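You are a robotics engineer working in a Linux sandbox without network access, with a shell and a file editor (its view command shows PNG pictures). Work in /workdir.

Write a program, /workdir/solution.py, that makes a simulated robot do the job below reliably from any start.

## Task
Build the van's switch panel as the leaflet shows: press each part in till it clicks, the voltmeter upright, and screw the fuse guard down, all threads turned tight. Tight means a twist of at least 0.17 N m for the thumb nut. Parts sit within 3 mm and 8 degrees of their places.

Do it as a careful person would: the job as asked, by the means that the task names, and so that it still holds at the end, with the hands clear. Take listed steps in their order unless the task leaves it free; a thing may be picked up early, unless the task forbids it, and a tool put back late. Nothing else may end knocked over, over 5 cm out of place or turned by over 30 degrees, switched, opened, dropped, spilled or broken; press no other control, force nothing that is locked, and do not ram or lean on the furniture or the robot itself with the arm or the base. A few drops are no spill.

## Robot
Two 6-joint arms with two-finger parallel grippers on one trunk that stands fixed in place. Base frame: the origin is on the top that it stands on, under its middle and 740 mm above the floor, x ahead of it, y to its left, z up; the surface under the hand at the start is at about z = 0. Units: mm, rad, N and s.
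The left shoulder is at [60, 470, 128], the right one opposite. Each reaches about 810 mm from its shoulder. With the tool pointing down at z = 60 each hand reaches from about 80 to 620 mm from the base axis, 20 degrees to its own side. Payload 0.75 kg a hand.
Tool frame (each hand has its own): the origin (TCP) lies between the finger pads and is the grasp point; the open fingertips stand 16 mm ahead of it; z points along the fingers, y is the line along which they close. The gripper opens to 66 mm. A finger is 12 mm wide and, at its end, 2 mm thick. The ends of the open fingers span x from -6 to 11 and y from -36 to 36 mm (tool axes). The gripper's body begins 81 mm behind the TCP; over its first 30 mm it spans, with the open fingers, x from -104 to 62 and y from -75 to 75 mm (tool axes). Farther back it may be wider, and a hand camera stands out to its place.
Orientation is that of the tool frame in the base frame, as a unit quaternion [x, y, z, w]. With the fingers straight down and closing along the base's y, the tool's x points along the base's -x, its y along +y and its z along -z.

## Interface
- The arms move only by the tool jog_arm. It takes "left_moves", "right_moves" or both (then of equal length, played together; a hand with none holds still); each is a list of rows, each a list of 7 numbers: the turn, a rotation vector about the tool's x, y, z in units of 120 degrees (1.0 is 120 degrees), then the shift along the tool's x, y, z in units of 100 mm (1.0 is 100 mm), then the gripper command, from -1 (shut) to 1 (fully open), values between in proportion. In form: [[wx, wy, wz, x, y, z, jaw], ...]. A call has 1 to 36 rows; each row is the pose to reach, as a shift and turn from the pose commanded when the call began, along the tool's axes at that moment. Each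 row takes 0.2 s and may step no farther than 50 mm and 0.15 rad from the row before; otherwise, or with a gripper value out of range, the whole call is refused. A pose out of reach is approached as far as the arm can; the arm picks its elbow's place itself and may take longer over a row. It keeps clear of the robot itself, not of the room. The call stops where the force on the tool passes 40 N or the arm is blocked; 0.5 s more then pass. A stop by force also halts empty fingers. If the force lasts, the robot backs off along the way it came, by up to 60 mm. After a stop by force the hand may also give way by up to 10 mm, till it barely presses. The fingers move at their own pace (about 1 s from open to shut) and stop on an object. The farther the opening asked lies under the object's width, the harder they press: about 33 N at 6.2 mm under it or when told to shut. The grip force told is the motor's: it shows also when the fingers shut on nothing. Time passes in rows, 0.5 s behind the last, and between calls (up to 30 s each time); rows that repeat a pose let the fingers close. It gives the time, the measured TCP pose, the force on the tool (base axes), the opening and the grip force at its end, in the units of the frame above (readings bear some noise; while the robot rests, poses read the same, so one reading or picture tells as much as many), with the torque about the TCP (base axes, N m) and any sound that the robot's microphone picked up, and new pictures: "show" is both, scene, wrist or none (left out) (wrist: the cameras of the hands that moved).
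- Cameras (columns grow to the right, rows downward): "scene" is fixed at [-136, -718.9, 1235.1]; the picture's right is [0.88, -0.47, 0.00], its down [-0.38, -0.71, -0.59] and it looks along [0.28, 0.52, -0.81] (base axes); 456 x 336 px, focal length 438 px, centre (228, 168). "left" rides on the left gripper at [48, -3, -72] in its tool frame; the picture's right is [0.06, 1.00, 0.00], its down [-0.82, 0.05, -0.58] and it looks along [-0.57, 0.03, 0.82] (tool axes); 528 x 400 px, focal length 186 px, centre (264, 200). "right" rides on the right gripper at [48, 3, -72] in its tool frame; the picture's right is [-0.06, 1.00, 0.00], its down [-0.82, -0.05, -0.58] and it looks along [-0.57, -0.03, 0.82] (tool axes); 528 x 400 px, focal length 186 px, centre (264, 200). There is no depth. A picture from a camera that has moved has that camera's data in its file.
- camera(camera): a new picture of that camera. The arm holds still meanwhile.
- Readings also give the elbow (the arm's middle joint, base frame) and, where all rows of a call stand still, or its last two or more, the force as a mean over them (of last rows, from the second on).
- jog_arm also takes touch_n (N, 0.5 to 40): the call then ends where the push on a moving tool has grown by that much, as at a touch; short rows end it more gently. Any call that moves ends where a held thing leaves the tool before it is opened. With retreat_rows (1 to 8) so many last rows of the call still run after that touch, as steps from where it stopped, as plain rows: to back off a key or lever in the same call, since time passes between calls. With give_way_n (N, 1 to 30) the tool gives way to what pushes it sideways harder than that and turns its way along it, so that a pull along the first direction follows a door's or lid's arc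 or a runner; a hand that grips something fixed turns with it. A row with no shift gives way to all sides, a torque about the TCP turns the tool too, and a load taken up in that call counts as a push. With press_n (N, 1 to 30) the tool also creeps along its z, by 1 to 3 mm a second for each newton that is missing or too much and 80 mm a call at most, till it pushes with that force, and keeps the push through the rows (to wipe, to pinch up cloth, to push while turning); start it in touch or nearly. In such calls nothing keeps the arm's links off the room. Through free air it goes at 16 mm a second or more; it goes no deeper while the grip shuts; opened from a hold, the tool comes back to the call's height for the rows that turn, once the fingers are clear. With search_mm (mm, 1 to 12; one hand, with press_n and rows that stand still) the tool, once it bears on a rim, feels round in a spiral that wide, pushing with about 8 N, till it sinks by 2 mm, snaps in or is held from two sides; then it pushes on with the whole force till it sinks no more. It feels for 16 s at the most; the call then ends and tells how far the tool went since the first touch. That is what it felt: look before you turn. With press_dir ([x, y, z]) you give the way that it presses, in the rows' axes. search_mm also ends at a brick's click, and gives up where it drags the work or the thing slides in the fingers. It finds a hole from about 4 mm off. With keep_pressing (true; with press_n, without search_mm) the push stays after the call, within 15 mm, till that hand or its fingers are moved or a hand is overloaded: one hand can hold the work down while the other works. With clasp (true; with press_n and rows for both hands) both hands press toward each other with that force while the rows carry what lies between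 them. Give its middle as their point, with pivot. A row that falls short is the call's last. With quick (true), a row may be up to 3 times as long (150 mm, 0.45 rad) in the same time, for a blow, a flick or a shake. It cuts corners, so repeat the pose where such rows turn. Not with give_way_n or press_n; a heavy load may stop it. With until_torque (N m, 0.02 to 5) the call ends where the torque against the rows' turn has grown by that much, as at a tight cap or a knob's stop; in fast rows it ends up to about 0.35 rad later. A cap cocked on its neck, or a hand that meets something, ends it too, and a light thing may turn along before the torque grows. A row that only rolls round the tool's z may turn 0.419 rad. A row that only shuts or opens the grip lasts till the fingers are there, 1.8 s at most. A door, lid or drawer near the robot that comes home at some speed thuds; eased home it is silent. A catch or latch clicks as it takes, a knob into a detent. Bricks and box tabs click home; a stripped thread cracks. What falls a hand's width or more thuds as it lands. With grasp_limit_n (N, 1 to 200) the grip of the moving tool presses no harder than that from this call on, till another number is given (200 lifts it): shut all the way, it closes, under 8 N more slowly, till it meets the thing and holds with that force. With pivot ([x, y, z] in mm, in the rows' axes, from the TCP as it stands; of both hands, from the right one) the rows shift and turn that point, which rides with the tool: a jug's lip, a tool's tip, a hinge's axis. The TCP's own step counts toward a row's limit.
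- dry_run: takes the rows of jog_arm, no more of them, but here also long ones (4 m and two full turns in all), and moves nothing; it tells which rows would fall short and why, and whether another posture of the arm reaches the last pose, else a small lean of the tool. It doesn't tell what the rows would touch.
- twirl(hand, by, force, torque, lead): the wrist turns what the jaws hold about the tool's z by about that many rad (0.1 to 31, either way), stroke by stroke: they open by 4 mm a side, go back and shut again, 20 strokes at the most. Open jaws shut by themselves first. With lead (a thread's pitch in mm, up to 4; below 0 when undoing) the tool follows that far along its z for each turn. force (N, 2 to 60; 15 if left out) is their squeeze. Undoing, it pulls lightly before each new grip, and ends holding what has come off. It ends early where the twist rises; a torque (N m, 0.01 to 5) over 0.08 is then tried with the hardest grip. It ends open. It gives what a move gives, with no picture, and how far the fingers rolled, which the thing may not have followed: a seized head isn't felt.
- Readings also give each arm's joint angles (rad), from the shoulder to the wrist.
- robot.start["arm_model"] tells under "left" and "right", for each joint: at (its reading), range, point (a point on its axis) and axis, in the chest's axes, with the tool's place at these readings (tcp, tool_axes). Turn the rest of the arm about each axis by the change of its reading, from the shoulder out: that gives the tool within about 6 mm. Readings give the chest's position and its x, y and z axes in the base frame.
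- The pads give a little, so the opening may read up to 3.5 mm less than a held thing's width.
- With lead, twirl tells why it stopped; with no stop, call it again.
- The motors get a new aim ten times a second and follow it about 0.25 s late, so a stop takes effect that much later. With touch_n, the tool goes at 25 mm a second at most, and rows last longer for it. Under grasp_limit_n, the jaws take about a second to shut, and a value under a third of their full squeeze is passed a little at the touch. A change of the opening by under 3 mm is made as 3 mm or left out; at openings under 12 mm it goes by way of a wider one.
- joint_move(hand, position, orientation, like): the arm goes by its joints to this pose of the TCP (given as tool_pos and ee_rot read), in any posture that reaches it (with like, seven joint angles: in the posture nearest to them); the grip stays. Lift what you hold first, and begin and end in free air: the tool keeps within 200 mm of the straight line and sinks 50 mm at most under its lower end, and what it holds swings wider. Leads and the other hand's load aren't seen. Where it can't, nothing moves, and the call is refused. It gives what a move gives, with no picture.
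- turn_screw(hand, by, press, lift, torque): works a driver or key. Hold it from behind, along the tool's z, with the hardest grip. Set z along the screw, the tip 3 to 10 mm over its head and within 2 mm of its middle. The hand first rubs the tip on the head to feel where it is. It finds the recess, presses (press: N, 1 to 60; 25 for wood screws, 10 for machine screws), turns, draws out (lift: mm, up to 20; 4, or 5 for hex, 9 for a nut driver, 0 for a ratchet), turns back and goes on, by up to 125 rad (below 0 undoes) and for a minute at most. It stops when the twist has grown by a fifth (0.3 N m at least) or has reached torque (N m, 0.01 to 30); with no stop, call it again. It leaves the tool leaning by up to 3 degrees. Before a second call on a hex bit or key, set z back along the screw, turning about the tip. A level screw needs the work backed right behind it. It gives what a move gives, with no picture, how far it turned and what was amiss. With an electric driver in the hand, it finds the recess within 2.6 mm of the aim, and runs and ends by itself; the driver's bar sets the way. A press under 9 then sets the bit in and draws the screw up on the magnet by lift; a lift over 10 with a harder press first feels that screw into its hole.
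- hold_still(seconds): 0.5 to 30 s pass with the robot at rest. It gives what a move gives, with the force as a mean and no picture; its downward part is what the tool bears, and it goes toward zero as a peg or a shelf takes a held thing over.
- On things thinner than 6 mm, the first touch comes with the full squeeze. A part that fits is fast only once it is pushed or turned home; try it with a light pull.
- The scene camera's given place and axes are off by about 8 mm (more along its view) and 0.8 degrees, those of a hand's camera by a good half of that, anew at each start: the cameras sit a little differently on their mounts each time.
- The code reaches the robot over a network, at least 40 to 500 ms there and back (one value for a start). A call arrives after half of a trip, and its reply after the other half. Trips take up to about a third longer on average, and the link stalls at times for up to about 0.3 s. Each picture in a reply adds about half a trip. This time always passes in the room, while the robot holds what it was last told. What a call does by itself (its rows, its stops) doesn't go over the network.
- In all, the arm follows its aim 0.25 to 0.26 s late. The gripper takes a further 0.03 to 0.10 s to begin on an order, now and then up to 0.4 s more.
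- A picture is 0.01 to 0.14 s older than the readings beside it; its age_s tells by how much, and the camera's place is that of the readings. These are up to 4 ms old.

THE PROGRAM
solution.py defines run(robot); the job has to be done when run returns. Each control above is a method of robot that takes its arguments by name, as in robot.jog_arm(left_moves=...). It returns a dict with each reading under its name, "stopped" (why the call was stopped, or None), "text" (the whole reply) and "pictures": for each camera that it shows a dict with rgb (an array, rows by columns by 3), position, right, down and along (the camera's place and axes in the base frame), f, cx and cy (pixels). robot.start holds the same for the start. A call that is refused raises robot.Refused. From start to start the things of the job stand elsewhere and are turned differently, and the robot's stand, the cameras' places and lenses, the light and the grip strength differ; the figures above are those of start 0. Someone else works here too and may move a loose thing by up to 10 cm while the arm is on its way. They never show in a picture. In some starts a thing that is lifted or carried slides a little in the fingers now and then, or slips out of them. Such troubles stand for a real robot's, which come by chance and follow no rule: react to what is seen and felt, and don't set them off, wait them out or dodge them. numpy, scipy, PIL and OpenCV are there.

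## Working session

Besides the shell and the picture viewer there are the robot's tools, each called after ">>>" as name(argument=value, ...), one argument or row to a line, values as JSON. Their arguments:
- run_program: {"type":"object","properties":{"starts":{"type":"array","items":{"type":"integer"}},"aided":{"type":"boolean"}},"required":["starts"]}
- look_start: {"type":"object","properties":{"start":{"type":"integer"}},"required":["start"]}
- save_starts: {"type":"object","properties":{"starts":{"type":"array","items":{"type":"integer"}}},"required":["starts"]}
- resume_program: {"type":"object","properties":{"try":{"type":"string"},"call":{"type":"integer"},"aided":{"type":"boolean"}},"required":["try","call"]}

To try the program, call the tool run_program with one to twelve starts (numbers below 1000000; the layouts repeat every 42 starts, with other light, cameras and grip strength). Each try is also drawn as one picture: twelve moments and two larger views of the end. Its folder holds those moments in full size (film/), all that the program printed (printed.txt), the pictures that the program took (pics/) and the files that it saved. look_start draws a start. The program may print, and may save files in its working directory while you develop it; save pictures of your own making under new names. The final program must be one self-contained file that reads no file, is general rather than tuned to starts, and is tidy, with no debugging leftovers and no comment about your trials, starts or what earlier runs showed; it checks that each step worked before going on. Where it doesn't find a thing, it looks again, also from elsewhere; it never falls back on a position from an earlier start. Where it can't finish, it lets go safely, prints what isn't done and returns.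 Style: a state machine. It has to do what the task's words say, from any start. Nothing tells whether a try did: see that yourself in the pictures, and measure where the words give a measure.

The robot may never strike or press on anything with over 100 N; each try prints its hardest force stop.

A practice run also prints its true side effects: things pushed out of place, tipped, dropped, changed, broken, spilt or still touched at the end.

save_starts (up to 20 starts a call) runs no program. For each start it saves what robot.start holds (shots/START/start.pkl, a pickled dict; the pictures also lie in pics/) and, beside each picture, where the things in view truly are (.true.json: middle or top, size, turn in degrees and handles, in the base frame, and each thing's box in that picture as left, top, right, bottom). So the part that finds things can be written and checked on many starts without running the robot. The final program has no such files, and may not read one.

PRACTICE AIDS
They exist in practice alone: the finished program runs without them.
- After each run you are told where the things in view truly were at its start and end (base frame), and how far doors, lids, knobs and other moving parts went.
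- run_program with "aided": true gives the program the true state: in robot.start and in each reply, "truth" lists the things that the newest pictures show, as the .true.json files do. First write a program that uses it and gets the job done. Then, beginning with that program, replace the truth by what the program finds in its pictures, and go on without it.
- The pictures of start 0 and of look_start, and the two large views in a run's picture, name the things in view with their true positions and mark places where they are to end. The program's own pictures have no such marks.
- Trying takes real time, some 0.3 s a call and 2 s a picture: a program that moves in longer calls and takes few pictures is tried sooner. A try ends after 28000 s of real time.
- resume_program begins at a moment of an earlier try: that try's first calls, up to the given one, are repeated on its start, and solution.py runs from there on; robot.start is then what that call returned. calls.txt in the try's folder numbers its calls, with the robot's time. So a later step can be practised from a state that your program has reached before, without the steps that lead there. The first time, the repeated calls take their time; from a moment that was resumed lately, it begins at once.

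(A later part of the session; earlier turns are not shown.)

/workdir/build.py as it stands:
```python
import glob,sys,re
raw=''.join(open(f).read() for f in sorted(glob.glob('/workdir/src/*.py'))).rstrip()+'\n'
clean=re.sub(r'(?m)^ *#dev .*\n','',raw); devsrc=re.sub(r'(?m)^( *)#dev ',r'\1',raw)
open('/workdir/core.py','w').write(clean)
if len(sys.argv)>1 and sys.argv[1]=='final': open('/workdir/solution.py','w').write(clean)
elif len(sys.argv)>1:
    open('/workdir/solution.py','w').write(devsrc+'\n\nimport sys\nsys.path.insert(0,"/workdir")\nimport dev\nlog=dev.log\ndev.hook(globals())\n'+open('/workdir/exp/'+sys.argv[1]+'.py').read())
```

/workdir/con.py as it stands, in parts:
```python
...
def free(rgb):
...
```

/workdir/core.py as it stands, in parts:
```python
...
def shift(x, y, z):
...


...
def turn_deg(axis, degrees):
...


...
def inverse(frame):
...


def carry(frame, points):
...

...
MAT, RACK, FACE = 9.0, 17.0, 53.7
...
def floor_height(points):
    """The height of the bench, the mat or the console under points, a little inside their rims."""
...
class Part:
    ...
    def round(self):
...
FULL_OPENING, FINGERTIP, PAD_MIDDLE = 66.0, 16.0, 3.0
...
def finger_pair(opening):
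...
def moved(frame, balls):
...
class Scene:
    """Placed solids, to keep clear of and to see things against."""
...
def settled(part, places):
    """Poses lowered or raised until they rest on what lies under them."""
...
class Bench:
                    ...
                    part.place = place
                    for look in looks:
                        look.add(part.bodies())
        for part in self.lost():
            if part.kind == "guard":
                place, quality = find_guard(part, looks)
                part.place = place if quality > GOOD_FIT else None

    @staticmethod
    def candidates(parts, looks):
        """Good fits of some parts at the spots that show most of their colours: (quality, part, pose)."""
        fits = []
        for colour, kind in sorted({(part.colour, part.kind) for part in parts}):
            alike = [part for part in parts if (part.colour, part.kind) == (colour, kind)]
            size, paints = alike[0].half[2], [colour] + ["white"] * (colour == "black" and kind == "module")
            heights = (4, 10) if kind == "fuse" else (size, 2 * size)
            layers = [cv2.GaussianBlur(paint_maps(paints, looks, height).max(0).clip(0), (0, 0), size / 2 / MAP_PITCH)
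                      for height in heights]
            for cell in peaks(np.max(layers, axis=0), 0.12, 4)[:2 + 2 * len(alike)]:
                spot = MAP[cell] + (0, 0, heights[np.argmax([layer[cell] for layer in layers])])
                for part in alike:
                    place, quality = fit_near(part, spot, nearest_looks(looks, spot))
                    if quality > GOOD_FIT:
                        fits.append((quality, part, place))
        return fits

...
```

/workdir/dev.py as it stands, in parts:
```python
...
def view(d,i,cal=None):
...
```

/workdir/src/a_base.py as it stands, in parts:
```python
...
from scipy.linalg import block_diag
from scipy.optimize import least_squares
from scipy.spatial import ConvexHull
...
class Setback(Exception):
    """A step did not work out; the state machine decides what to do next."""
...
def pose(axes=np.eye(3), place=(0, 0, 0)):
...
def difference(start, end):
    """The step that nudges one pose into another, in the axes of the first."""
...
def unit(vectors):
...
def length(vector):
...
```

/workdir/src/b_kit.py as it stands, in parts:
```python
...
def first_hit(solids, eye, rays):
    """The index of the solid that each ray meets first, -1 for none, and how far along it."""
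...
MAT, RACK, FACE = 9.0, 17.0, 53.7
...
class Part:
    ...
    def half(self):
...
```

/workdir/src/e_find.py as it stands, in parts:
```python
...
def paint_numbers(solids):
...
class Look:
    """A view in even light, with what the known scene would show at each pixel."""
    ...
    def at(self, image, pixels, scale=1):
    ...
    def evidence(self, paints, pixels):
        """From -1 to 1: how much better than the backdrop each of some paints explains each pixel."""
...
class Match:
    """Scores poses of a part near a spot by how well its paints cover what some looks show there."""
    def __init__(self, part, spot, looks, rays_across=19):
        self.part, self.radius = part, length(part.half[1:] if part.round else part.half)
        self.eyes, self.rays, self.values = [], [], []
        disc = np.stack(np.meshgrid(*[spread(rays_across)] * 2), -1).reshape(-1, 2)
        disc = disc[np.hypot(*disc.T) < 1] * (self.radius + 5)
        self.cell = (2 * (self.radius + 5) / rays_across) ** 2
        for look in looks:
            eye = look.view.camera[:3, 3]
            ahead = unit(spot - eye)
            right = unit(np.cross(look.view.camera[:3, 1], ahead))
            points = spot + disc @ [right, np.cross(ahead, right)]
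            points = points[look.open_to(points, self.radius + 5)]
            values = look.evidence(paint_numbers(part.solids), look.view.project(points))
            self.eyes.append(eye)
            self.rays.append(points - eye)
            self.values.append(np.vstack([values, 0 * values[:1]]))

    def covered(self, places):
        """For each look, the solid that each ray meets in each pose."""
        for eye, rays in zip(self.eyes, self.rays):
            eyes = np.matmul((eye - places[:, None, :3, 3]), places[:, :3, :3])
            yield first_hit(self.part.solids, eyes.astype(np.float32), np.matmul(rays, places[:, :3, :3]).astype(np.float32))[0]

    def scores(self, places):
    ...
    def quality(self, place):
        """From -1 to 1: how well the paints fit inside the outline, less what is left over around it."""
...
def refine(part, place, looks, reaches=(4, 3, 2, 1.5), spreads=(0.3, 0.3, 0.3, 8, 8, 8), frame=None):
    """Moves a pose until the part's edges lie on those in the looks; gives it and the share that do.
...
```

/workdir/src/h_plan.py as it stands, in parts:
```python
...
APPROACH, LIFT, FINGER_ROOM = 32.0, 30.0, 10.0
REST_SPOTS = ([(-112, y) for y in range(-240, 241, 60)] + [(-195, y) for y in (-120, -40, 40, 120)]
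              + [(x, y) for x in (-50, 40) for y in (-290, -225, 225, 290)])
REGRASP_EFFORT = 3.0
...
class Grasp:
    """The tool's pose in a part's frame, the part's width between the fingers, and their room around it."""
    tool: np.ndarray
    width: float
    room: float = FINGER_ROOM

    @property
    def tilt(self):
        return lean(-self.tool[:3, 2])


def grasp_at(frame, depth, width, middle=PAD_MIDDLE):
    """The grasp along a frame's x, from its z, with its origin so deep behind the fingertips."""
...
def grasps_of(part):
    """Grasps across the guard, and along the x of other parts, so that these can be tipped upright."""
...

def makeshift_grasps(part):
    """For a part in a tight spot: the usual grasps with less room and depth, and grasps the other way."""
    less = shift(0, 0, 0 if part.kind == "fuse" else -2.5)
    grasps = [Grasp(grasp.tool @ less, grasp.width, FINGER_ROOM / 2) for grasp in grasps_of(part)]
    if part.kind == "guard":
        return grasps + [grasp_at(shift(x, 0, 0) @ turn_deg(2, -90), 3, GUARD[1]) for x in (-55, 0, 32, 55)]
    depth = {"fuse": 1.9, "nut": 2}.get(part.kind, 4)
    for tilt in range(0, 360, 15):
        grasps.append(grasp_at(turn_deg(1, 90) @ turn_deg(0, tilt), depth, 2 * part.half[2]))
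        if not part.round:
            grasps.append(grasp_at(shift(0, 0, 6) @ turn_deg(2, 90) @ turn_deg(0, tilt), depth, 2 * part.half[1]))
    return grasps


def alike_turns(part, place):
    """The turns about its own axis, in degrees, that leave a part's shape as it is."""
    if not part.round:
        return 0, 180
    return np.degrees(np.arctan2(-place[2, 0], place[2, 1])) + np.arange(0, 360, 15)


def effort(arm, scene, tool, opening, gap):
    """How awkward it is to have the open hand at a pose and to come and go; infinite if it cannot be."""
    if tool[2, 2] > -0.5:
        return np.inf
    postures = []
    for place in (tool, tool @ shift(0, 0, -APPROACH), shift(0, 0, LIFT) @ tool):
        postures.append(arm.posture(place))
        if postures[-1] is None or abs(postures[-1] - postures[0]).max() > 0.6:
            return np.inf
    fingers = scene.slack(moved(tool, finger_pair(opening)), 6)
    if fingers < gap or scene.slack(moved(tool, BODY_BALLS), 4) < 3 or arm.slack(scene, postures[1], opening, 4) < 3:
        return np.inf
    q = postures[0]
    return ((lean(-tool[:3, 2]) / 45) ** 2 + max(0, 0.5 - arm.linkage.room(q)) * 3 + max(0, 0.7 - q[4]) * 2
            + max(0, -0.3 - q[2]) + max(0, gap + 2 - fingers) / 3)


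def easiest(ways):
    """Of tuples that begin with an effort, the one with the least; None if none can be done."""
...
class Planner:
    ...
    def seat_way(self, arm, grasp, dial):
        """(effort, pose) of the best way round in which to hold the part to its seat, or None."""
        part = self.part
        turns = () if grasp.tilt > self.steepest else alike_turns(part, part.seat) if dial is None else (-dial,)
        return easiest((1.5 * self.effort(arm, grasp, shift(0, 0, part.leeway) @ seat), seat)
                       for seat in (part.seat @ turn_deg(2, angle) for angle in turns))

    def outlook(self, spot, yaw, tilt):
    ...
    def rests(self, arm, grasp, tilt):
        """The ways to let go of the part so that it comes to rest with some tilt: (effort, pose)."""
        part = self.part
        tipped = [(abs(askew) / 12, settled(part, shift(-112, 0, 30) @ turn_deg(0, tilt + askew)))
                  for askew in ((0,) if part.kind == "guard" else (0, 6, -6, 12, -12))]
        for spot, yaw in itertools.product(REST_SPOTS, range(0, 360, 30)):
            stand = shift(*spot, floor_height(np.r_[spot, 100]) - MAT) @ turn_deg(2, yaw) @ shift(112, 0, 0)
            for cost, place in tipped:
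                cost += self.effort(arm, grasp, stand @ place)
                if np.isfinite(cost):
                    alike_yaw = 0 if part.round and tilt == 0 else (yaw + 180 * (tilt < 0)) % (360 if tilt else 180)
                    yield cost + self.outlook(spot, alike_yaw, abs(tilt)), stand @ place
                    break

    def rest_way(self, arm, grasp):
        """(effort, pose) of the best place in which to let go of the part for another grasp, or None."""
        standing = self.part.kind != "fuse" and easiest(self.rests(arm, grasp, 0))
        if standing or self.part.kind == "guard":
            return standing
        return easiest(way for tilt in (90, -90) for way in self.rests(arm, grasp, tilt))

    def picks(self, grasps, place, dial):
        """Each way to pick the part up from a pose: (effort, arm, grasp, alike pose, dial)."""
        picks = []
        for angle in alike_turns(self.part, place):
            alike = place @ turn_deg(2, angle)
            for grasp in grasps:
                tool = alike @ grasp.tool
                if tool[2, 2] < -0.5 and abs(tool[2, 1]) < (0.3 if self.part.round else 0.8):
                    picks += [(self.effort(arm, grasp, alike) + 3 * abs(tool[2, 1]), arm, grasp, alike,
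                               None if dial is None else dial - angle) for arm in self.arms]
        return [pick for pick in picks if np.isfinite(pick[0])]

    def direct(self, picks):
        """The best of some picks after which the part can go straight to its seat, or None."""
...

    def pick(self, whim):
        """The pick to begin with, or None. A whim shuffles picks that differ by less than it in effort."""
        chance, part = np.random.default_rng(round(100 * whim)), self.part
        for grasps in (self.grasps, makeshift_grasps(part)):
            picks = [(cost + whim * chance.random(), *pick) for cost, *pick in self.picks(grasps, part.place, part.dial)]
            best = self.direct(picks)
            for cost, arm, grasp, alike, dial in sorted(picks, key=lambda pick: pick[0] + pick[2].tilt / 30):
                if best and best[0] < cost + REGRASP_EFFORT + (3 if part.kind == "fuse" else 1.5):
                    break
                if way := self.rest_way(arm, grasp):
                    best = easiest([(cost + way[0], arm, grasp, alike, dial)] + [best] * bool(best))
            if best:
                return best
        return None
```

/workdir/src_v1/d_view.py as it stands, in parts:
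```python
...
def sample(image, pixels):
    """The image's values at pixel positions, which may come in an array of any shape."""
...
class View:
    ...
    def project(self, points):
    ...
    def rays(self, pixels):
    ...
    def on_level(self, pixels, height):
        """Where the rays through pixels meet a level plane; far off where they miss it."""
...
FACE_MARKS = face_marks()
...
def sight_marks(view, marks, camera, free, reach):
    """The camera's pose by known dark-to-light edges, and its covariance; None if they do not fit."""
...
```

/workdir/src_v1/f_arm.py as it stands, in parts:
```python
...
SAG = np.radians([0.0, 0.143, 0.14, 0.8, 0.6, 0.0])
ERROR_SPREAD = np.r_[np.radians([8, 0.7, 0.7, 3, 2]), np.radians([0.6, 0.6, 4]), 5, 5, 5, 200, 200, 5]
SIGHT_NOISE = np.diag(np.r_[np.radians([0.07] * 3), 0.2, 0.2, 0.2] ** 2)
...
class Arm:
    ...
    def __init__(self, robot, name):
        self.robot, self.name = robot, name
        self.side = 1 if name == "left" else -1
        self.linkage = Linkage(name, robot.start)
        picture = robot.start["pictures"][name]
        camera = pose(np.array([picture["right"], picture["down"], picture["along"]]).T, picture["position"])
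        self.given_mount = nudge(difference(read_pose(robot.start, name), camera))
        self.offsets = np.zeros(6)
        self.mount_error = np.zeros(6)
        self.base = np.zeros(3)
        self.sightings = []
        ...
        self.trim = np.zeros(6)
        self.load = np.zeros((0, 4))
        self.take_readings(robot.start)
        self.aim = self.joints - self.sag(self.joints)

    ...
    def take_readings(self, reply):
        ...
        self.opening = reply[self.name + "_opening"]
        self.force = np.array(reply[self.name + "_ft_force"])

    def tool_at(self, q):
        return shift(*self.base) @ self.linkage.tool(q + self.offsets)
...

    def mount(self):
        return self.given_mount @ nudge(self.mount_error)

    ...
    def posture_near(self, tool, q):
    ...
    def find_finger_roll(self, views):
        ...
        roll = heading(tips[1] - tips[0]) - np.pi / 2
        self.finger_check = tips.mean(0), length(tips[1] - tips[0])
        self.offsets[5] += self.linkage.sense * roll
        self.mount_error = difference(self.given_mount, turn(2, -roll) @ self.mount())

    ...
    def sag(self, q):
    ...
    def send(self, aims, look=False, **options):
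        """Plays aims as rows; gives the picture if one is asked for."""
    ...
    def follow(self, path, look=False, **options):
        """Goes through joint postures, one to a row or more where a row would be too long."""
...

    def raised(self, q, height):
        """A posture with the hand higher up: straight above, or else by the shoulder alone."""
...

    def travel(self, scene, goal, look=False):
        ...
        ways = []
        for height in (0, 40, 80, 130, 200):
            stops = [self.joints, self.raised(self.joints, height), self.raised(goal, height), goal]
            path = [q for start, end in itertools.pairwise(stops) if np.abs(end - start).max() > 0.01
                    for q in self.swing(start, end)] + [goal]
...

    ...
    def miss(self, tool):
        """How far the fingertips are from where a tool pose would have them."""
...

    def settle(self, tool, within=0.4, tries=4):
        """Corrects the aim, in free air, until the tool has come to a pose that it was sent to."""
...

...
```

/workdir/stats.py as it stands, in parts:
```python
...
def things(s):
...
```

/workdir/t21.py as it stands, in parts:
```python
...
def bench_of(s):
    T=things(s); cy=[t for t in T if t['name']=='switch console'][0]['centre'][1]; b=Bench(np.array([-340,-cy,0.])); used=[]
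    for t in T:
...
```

```bash
cd /workdir; python3 - <<'E'
def sub(path,old,new,count=1):
    s=open(path).read(); assert old in s,(path,old); open(path,'w').write(s.replace(old,new,count))
p='/workdir/src/h_plan.py'
s=open(p).read()
a=s.index('def makeshift_grasps'); b=s.index('def alike_turns')
s=s[:a]+'''def makeshift_grasps(part):
    """For a part in a tight spot: the usual grasps with less room, and pinches from above any way round."""
    less = shift(0, 0, 0 if part.kind == "fuse" else -2.5)
    grasps = [Grasp(grasp.tool @ less, grasp.width, FINGER_ROOM / 2) for grasp in grasps_of(part)]
    depth = min(4, part.place[2, 3] - carry(part.place, part.hull)[:, 2].min() - 0.4)
    for yaw, aside, tilt in itertools.product(range(0, 360, 15), (0, -4, 4), (0, -20, 20)):
        frame = shift(*part.place[:3, 3]) @ turn_deg(2, yaw) @ shift(0, aside, 0)
        across = carry(inverse(frame) @ part.place, part.hull)[:, 0]
        frame = frame @ shift((across.min() + across.max()) / 2, 0, abs(tilt) / 12) @ turn_deg(0, tilt)
        if np.ptp(across) < FULL_OPENING - FINGER_ROOM:
            grasps.append(Grasp(grasp_at(inverse(part.place) @ frame, depth, 0).tool, np.ptp(across), 6, False))
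    return grasps


'''+s[b:]
open(p,'w').write(s)
sub(p,'''    """The tool's pose in a part's frame, the part's width between the fingers, and their room around it."""
    tool: np.ndarray
    width: float
    room: float = FINGER_ROOM
''','''    """The tool's pose in a part's frame, the part's width between the fingers, and their room around it.

    Only a square grasp, with the pads flat on the part, is fit to take it to its seat.
    """
    tool: np.ndarray
    width: float
    room: float = FINGER_ROOM
    square: bool = True
''')
sub(p,'''        part = self.part
        turns = () if grasp.tilt > self.steepest else alike_turns(part, part.seat) if dial is None else (-dial,)
''','''        part = self.part
        if not grasp.square or grasp.tilt > self.steepest:
            return None
        turns = alike_turns(part, part.seat) if dial is None else (-dial,)
''')
sub(p,'''        tipped = [(abs(askew) / 12, settled(part, shift(-112, 0, 30) @ turn_deg(0, tilt + askew)))
                  for askew in ((0,) if part.kind == "guard" else (0, 6, -6, 12, -12))]
        for spot, yaw in itertools.product(REST_SPOTS, range(0, 360, 30)):
            stand = shift(*spot, floor_height(np.r_[spot, 100]) - MAT) @ turn_deg(2, yaw) @ shift(112, 0, 0)
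            for cost, place in tipped:
''','''        releases = [(0, 0), (0, 4)] if part.kind == "guard" else [(0, 0), (6, 0), (-6, 0), (12, 0), (-12, 0), (0, 4)]
        tipped = [(abs(askew) / 12 + drop / 2, standing(part, turn_deg(0, tilt + askew), drop)) for askew, drop in releases]
        for spot, yaw in itertools.product(REST_SPOTS, range(0, 360, 30)):
            stand = shift(*spot, floor_height(np.r_[spot, 100])) @ turn_deg(2, yaw)
            for cost, place in tipped:
''')
sub(p,'''        standing = self.part.kind != "fuse" and easiest(self.rests(arm, grasp, 0))
        if standing or self.part.kind == "guard":
            return standing
''','''        upright = None if self.part.kind == "fuse" else easiest(self.rests(arm, grasp, 0))
        if upright or self.part.kind == "guard":
            return upright
''')
sub(p,'''def effort(arm, scene''','''def standing(part, turned, height):
    """A turned pose of a part, with its lowest point at some height."""
    return shift(0, 0, height - carry(turned, part.hull)[:, 2].min()) @ turned


def effort(arm, scene''')
sub(p,'''        for angle in alike_turns(self.part, place):
            alike = place @ turn_deg(2, angle)
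            for grasp in grasps:
                tool = alike @ grasp.tool
                if tool[2, 2] < -0.5 and abs(tool[2, 1]) < (0.3 if self.part.round else 0.8):
                    picks += [(self.effort(arm, grasp, alike) + 3 * abs(tool[2, 1]), arm, grasp, alike,
                               None if dial is None else dial - angle) for arm in self.arms]
''','''        for grasp in grasps:
            for angle in alike_turns(self.part, place) if grasp.square else (0,):
                alike = place @ turn_deg(2, angle)
                tool = alike @ grasp.tool
                if tool[2, 2] < -0.5 and abs(tool[2, 1]) < (0.3 if self.part.round else 0.8):
                    picks += [(self.effort(arm, grasp, alike) + 3 * abs(tool[2, 1]), arm, grasp, alike,
                               None if dial is None else dial - angle) for arm in self.arms]
''')
sub(p,'''            for cost, arm, grasp, alike, dial in sorted(picks, key=lambda pick: pick[0] + pick[2].tilt / 30):
                if best and best[0] < cost + REGRASP_EFFORT + (3 if part.kind == "fuse" else 1.5):
                    break
                if way := self.rest_way(arm, grasp):
                    best = easiest([(cost + way[0], arm, grasp, alike, dial)] + [best] * bool(best))
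''','''            bound = REGRASP_EFFORT + (3 if part.kind == "fuse" else 0.5)
            for cost, arm, grasp, alike, dial in self.varied(picks):
                if (best is None or cost + bound < best[0]) and (way := self.rest_way(arm, grasp)):
                    best = easiest([(cost + way[0], arm, grasp, alike, dial)] + [best] * bool(best))
''')
sub(p,'''    def pick(self, whim):''','''    @staticmethod
    def varied(picks):
        """The easiest picks that differ in the arm, the tilt or the side that the camera is on."""
        kinds = {}
        for pick in sorted(picks, key=lambda pick: pick[0]):
            _, arm, grasp, _, _ = pick
            kinds.setdefault((arm, round(grasp.tilt / 15 + 0.1), grasp.tool[2, 0] > 0), pick)
        return kinds.values()

    def pick(self, whim):''')
E
python3 build.py; sed -i "s/cy=\[t for t in T if t\['name'\]=='switch console'\]\[0\]/cy=[t for t in T if t['name'] in('switch console','switch kit board')][0]/" t21.py; python3 -c "
from stats import things
print([t['name'] for t in things(15)])"
export OMP_NUM_THREADS=1; (timeout 500 python3 t21.py "[0,3,4,7,8,10,12]" > o1.txt 2>&1 &); timeout 500 python3 t21.py "[25,28,32,33,34,35,36]" > o2.txt 2>&1; sleep 15; cat o1.txt o2.txt | sed 's/ left n(0) r0.0@[-0-9,]* l0.0>[0-9.]* [0-9]*s//' | cut -c1-330
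```

```text
['blade fuse', 'blade fuse', 'blade fuse', 'blade fuse', 'charging module', 'dimmer knob', 'fuse guard', 'outlet module', 'rocker module', 'rocker module', 'rocker module', 'rocker module', 'thumb nut', 'thumb nut', 'voltmeter']
0 -20.0 chargm(80) r105/29@-112,0 r45/35@-112,-240 r0/0>0.0 25s | red ff(90) l90/0@-112,180 l37/53>3.0 5s | brownf(90) l90/0@-112,0 l37/53>3.0 6s | left n(50) r15/36@-112,0 l0/0>0.0 15s
3 -20.0 yellor(84) l83/2@-112,0 l37/48>2.2 6s | greenr(84) l82/2@-112,0 l37/48>2.2 5s | red rr(84) l83/2@-112,0 l37/48>2.2 6s | voltmm(81) r45/36@-112,-180 r0/0>0.0 14s | orangf(117) l105/12@-112,120 l37/53>3.0 12s | red ff(121) l105/16@-112,120 l37/53>3.0 7s | blue f(90) l37/53>4.5 0s |
4 30.0 blue r(84) l82/2@-112,-60 l37/48>2.2 6s | greenr(84) l60/24@-112,0 l0/0>0.0 9s | red rr(84) l83/2@-112,-60 l37/48>2.2 11s | orangf(117) NOPICK[-150.  436.   11.] 0s | red ff(180) l150/30@-50,225 l37/53>3.0 3s | brownf(90) l105/15@-112,60 l37/53>3.0 7s |
7 -20.0 blue r(84) l60/24@-112,120 l0/0>0.0 10s | greenr(84) l45/39@-112,120 l8/8>0.1 13s | orangf(90) l90/20@-112,240 l37/53>3.0 4s | left n(22) r0/22@-112,0 l0/0>0.0 4s
8 -20.0 red rr(84) l82/2@-112,240 l37/48>2.2 8s | chargm(81) r45/36@-112,-240 r0/0>0.0 14s | orangf(111) l105/6@-112,180 l37/53>3.0 11s | blue f(90) l90/0@-195,120 l37/53>3.0 6s | left n(40) NOPICK[-159. -417.   12.] 1s
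25 -70.0 greenr(84) l60/24@-112,60 r0/0>0.0 7s | red rr(84) l82/2@-112,60 l37/48>2.2 6s | voltmm(81) r45/38@-112,-240 r0/0>0.0 15s | orangf(90) l90/0@-112,60 r37/53>3.0 5s | brownf(90) l45/45>4.4 0s | blue f(90) l45/45>4.2 0s | left n(24) r0/24@-112,60 l0/0>0.0 7s
28 -70.0 red rr(84) l82/2@-112,60 r37/48>2.2 6s | orangf(90) l90/0@-112,60 r37/53>3.0 6s | red ff(90) l90/0@-112,180 l37/53>3.0 7s | blue f(90) l74/20@-195,120 r45/45>3.3 5s |
32 -20.0 red rr(84) l82/2@-112,60 l30/55>2.2 6s | orangf(90) l90/0@-112,0 l37/53>3.0 5s | brownf(90) l90/0@-112,0 l37/53>3.0 8s |
33 -20.0 yellor(84) l82/2@-112,120 l30/55>2.2 6s | left n(22) r0/22@-112,0 l0/0>0.0 9s
34 -20.0 greenr(84) l120/36@-112,240 l37/48>2.2 5s | red rr(84) l82/2@-112,0 l30/55>2.2 7s | chargm(80) r45/35@-112,-240 r0/0>0.0 14s | blue f(90) l90/0@-112,0 l37/53>3.0 6s |
35 -20.0 yellor(84) l105/21@-112,120 l37/48>2.2 4s | blue r(84) l60/24@-112,0 l0/0>0.0 8s | greenr(84) l82/2@-112,0 l37/48>2.2 8s | red rr(84) l45/39@-112,0 r0/0>0.0 9s | voltmm(81) r60/25@-112,-120 r0/0>0.0 9s | outlem(81) r45/36@-112,-120 r0/0>0.0 12s | orangf(90) l105/15@-112,120 l37/53>3.0 6s | red ff(90) l90/0@-112,0 l37/53
36 -20.0 blue f(90) l90/0@-112,0 l37/53>3.0 8s |
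```

```bash
cd /workdir
python3 - <<'E'
def sub(path,old,new,count=1):
    s=open(path).read(); assert old in s,(path,old); open(path,'w').write(s.replace(old,new,count))
p='/workdir/src/f_arm.py'
sub(p,'''ERROR_SPREAD =''','''STIFFNESS = np.array([150, 210, 215, 45, 58, 15])
CROSSING_HEIGHT = 52.0
ERROR_SPREAD =''')
sub(p,'''        self.load = np.zeros((0, 4))
        self.take''','''        self.load = np.zeros((0, 4))
        self.sounds = []
        self.take''')
sub(p,'''        self.force = np.array(reply[self.name + "_ft_force"])
''','''        self.force = np.array(reply[self.name + "_ft_force"])
        self.sounds += str(reply.get("heard", "")).split()
''')
sub(p,'''        self.finger_check = tips.mean(0), length(tips[1] - tips[0])
''','')
sub(p,'''    def mount(self):''','''    @property
    def tips(self):
        return carry(self.tool, (PAD_MIDDLE, 0, FINGERTIP))

    def mount(self):''')
sub(p,'''        for height in (0, 40, 80, 130, 200):
            stops = [self.joints, self.raised(self.joints, height), self.raised(goal, height), goal]
''','''        far = length((self.tool_at(goal) - self.tool)[:3, 3]) > 40
        for height in (0, 40, 80, 130, 200):
            tops = [self.raised(q, max(height, far * (CROSSING_HEIGHT - self.lowest(q)))) for q in (self.joints, goal)]
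            stops = [self.joints, *tops, goal]
''')
sub(p,'''    def raised(self, q, height):''','''    def lowest(self, q):
        """The height of the lowest point of the fingers and of what they hold."""
        return moved(self.tool_at(q), np.vstack([finger_pair(self.opening), self.load]))[:, 2].min()

    def raised(self, q, height):''')
s=open(p).read()
a=s.index('    def settle(self')
s=s[:a]+'''    def settle(self, tool, within=0.7, tries=4):
        """Corrects the aim, in free air, until the tool has come to a pose that it was sent to."""
        target = self.posture_near(tool, self.joints)
        for _ in range(tries):
            if self.miss(tool) < within:
                break
            self.trim = np.clip(self.trim + 0.8 * (target - self.joints), -0.03, 0.03)
            self.follow([target])

    def relax(self):
        """Aims at where the tool is, so that it neither creeps nor strains against anything."""
        self.trim = np.zeros(6)
        self.send([self.joints - self.sag(self.joints)])

    def open_to(self, opening):
        """Sets the opening for the rows to come."""
        self.jaw = float(np.clip(2 * opening / FULL_OPENING - 1, -1, 1))

    def set_jaw(self, opening, look=False, **options):
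        self.open_to(opening)
        return self.send([self.aim] * 2, look, **options)

    def reset_aim(self, q):
        """Sets the aim, in free air, by the one call that takes an absolute pose."""
        tool = self.linkage.tool(q)
        self.take_readings(self.robot.joint_move(
            hand=self.name, position=tool[:3, 3].tolist(), like=np.insert(q, 2, 0).tolist(),
            orientation=Rotation.from_matrix(tool[:3, :3]).as_quat().tolist()))
        self.aim, self.trim = q, np.zeros(6)

    # -- in touch with things

    def give(self, q, point, force):
        """How far beyond a posture the soft joints must aim for a point of the hand to push with a force."""
        points, axes, _ = self.linkage.axes(q + self.offsets)
        return np.cross(axes, point - self.base - points) @ force / 1000 / STIFFNESS

    def pushing(self, tool, point, force):
        """The aim at which a point of the hand, with the tool at a pose, pushes down with a force."""
        q = self.posture_near(tool, self.joints)
        if q is None:
            raise Setback(f"the {self.name} arm cannot push there")
        return q - self.sag(q) + self.give(q, point, (0, 0, -force))

    def push(self, tool, point, force):
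        aim = self.pushing(tool, point, force)
        self.send([(self.aim + aim) / 2, aim])

    def adopt(self, reply):
        """Takes the readings of a call that moved the aim by itself, and infers the aim from them."""
        self.take_readings(reply)
        self.aim = self.joints
        if "commanded pose is now the measured one" not in reply["text"]:
            self.aim = self.joints - self.sag(self.joints) - self.give(self.joints, self.tool[:3, 3], self.force)

    def feel_in(self, radius, force):
        """Presses straight down and feels round until what the hand holds has found its way in."""
        lower = self.posture_near(shift(0, 0, -1) @ self.tool, self.joints)
        down = unit(difference(self.linkage.tool(self.joints), self.linkage.tool(lower))[3:])
        rows = {self.name + "_moves": [[0] * 6 + [self.jaw]] * 2}
        self.adopt(self.robot.jog_arm(**rows, press_n=force, press_dir=down.tolist(), search_mm=radius))

    def twirl(self, angle, **options):
        self.adopt(self.robot.twirl(hand=self.name, by=angle, **options))
        self.open_to(self.opening)


'''
open(p,'w').write(s)

p='/workdir/src/e_find.py'
sub(p,'''        self.eyes, self.rays, self.values = [], [], []
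''','''        self.eyes, self.rays, self.values, self.limits = [], [], [], []
''')
sub(p,'''            values = look.evidence(paint_numbers(part.solids), look.view.project(points))
''','''            pixels = look.view.project(points)
            values = look.evidence(paint_numbers(part.solids), pixels)
            self.limits.append((look.at(look.depth, pixels, 2) + 2) / ((points - eye) @ look.view.camera[:3, 2]))
''')
sub(p,'''        for eye, rays in zip(self.eyes, self.rays):
            eyes = np.matmul((eye - places[:, None, :3, 3]), places[:, :3, :3])
            yield first_hit(self.part.solids, eyes.astype(np.float32), np.matmul(rays, places[:, :3, :3]).astype(np.float32))[0]
''','''        for eye, rays, limits in zip(self.eyes, self.rays, self.limits):
            local = ((vectors @ places[:, :3, :3]).astype(np.float32) for vectors in (eye - places[:, None, :3, 3], rays))
            hits, depths = first_hit(self.part.solids, *local)
            yield np.where(depths < limits, hits, -1)
''')
s=open(p).read()
s+='''def best_fit(part, looks, guesses):
    """The best of some guesses (handicap, pose, spreads, frame of the spreads), refined, and its quality."""
    match, fits = Match(part, guesses[0][1][:3, 3], looks, 36), []
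    for handicap, place, spreads, frame in guesses:
        place, edges = refine(part, place, looks, spreads=spreads, frame=frame)
        fits.append((place, (edges if part.kind == "guard" else (match.quality(place) + edges) / 2) - handicap))
    return max(fits, key=lambda fit: fit[1])


def fit_at_rest(part, place, look):
    """A resting part's pose corrected by one look."""
    return best_fit(part, [look], [(0, place, (0.02, 0.02, 0.1, 4, 4, 0.5), shift(*place[:3, 3]))])


def fit_in_hand(part, place, look):
    """A held part's pose, which may have turned or slid between the pads."""
    pads = look.view.tool @ shift(PAD_MIDDLE, 0, FINGERTIP - 4)
    guesses = [(0, place, (0.02, 0.025, 0.02, 1.5, 0.5, 1.5), pads)]
    for angle, out in ((0, 0), (0, 3), (-15, 0), (15, 0), (-35, 0), (35, 0)):
        slid = pads @ shift(0, 0, out) @ turn_deg(1, angle) @ inverse(pads) @ place
        guesses.append((0.05 + abs(angle) / 400, slid, (0.03, 0.15, 0.05, 4, 0.5, 4), pads))
    return best_fit(part, [look], guesses)


def fit_at_seat(part, seat, looks, heights):
    """The pose of a part that stands in its seat at one of some heights."""
    return best_fit(part, looks, [(0, shift(0, 0, height) @ seat, (0.04, 0.04, 0.02, 0.7, 0.7, 2), seat) for height in heights])


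NEEDLE = 120.0


def read_dial(part, place, looks):
    """The angle from the voltmeter's x to the top of its scale, by its red needle; None if that is not seen."""
    angles, radii = np.meshgrid(np.radians(np.arange(360)), np.arange(4, 11.1, 0.5), indexing="ij")
    points = carry(place, np.stack([radii * np.cos(angles), radii * np.sin(angles), np.full(radii.shape, part.half[2])], -1))
    total, count = np.zeros(360), np.full(360, 1e-3)
    for look in looks:
        if unit(look.view.camera[:3, 3] - place[:3, 3]) @ place[:3, 2] > 0.5:
            red, green, blue = np.moveaxis(sample(look.rgb, look.view.project(points)), -1, 0)
            seen = look.open_to(points)
            total, count = total + ((red - (green + blue) / 2) * seen).sum(1), count + seen.sum(1)
    redness = gaussian_filter1d(total / count, 3, mode="wrap")
    redness -= np.median(redness)
    near = redness.argmax() + np.arange(-10, 11)
    if redness.max() < 9 or count[near % 360].min() < 8:
        return None
    return float(np.average(near, weights=np.maximum(redness[near % 360] - redness.max() / 2, 0))) - NEEDLE


'''
open(p,'w').write(s)
sub('/workdir/src/a_base.py','from scipy.optimize','from scipy.ndimage import gaussian_filter1d\nfrom scipy.optimize')

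p='/workdir/src/d_view.py'
p='/workdir/src/e_survey.py'
s=open(p).read()
s+='''def console_error(view, bodies, point):
    """By how much the console, near a point, lies off where the arm's readings put it."""
    look = Look(view, Scene(bodies))
    clear = cv2.resize((look.on_level(FACE) > 0).astype(np.uint8), view.free.shape[::-1]) * view.free
    found = sight_marks(view, FACE_MARKS, view.camera, clear, 3)
    if found is None:
        return np.zeros(3)
    camera, spread_ = found
    seen = carry(inverse(camera), point)
    slopes = camera[:3, :3] @ np.c_[np.cross(np.eye(3), seen).T, np.eye(3)]
    return np.linalg.solve(np.eye(3) + slopes @ spread_ @ slopes.T / 0.8 ** 2, carry(view.camera, seen) - point)


'''
s=s.replace('''    look = Look(view, Scene(bodies))
    clear = cv2.resize((look.on_level(FACE) > 0).astype(np.uint8), view.free.shape[::-1]) * view.free
    found = sight_marks(view, FACE_MARKS, view.camera, clear, 3)
''','''    view = look.view
    heights = view.camera[2, 3] + look.depth * look.rays[..., 2]
    clear = cv2.resize((heights < FACE + 1).astype(np.uint8), view.free.shape[::-1]) * view.free
    found = sight_marks(view, FACE_MARKS, view.camera, clear, 3)
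''').replace('def console_error(view, bodies, point):','def console_error(look, point):')
open(p,'w').write(s)
E
sed -n '/^def first_hit/,/^$/p' src/b_kit.py
```

```text
def first_hit(solids, eye, rays):
    """The index of the solid that each ray meets first, -1 for none, and how far along it."""
    rays = np.where(rays == 0, 1e-9, rays)
    entries = np.array([solid.entry(eye, rays) for solid in solids])
    depth = entries.min(0)
    return np.where(np.isfinite(depth), entries.argmin(0), -1), depth
```

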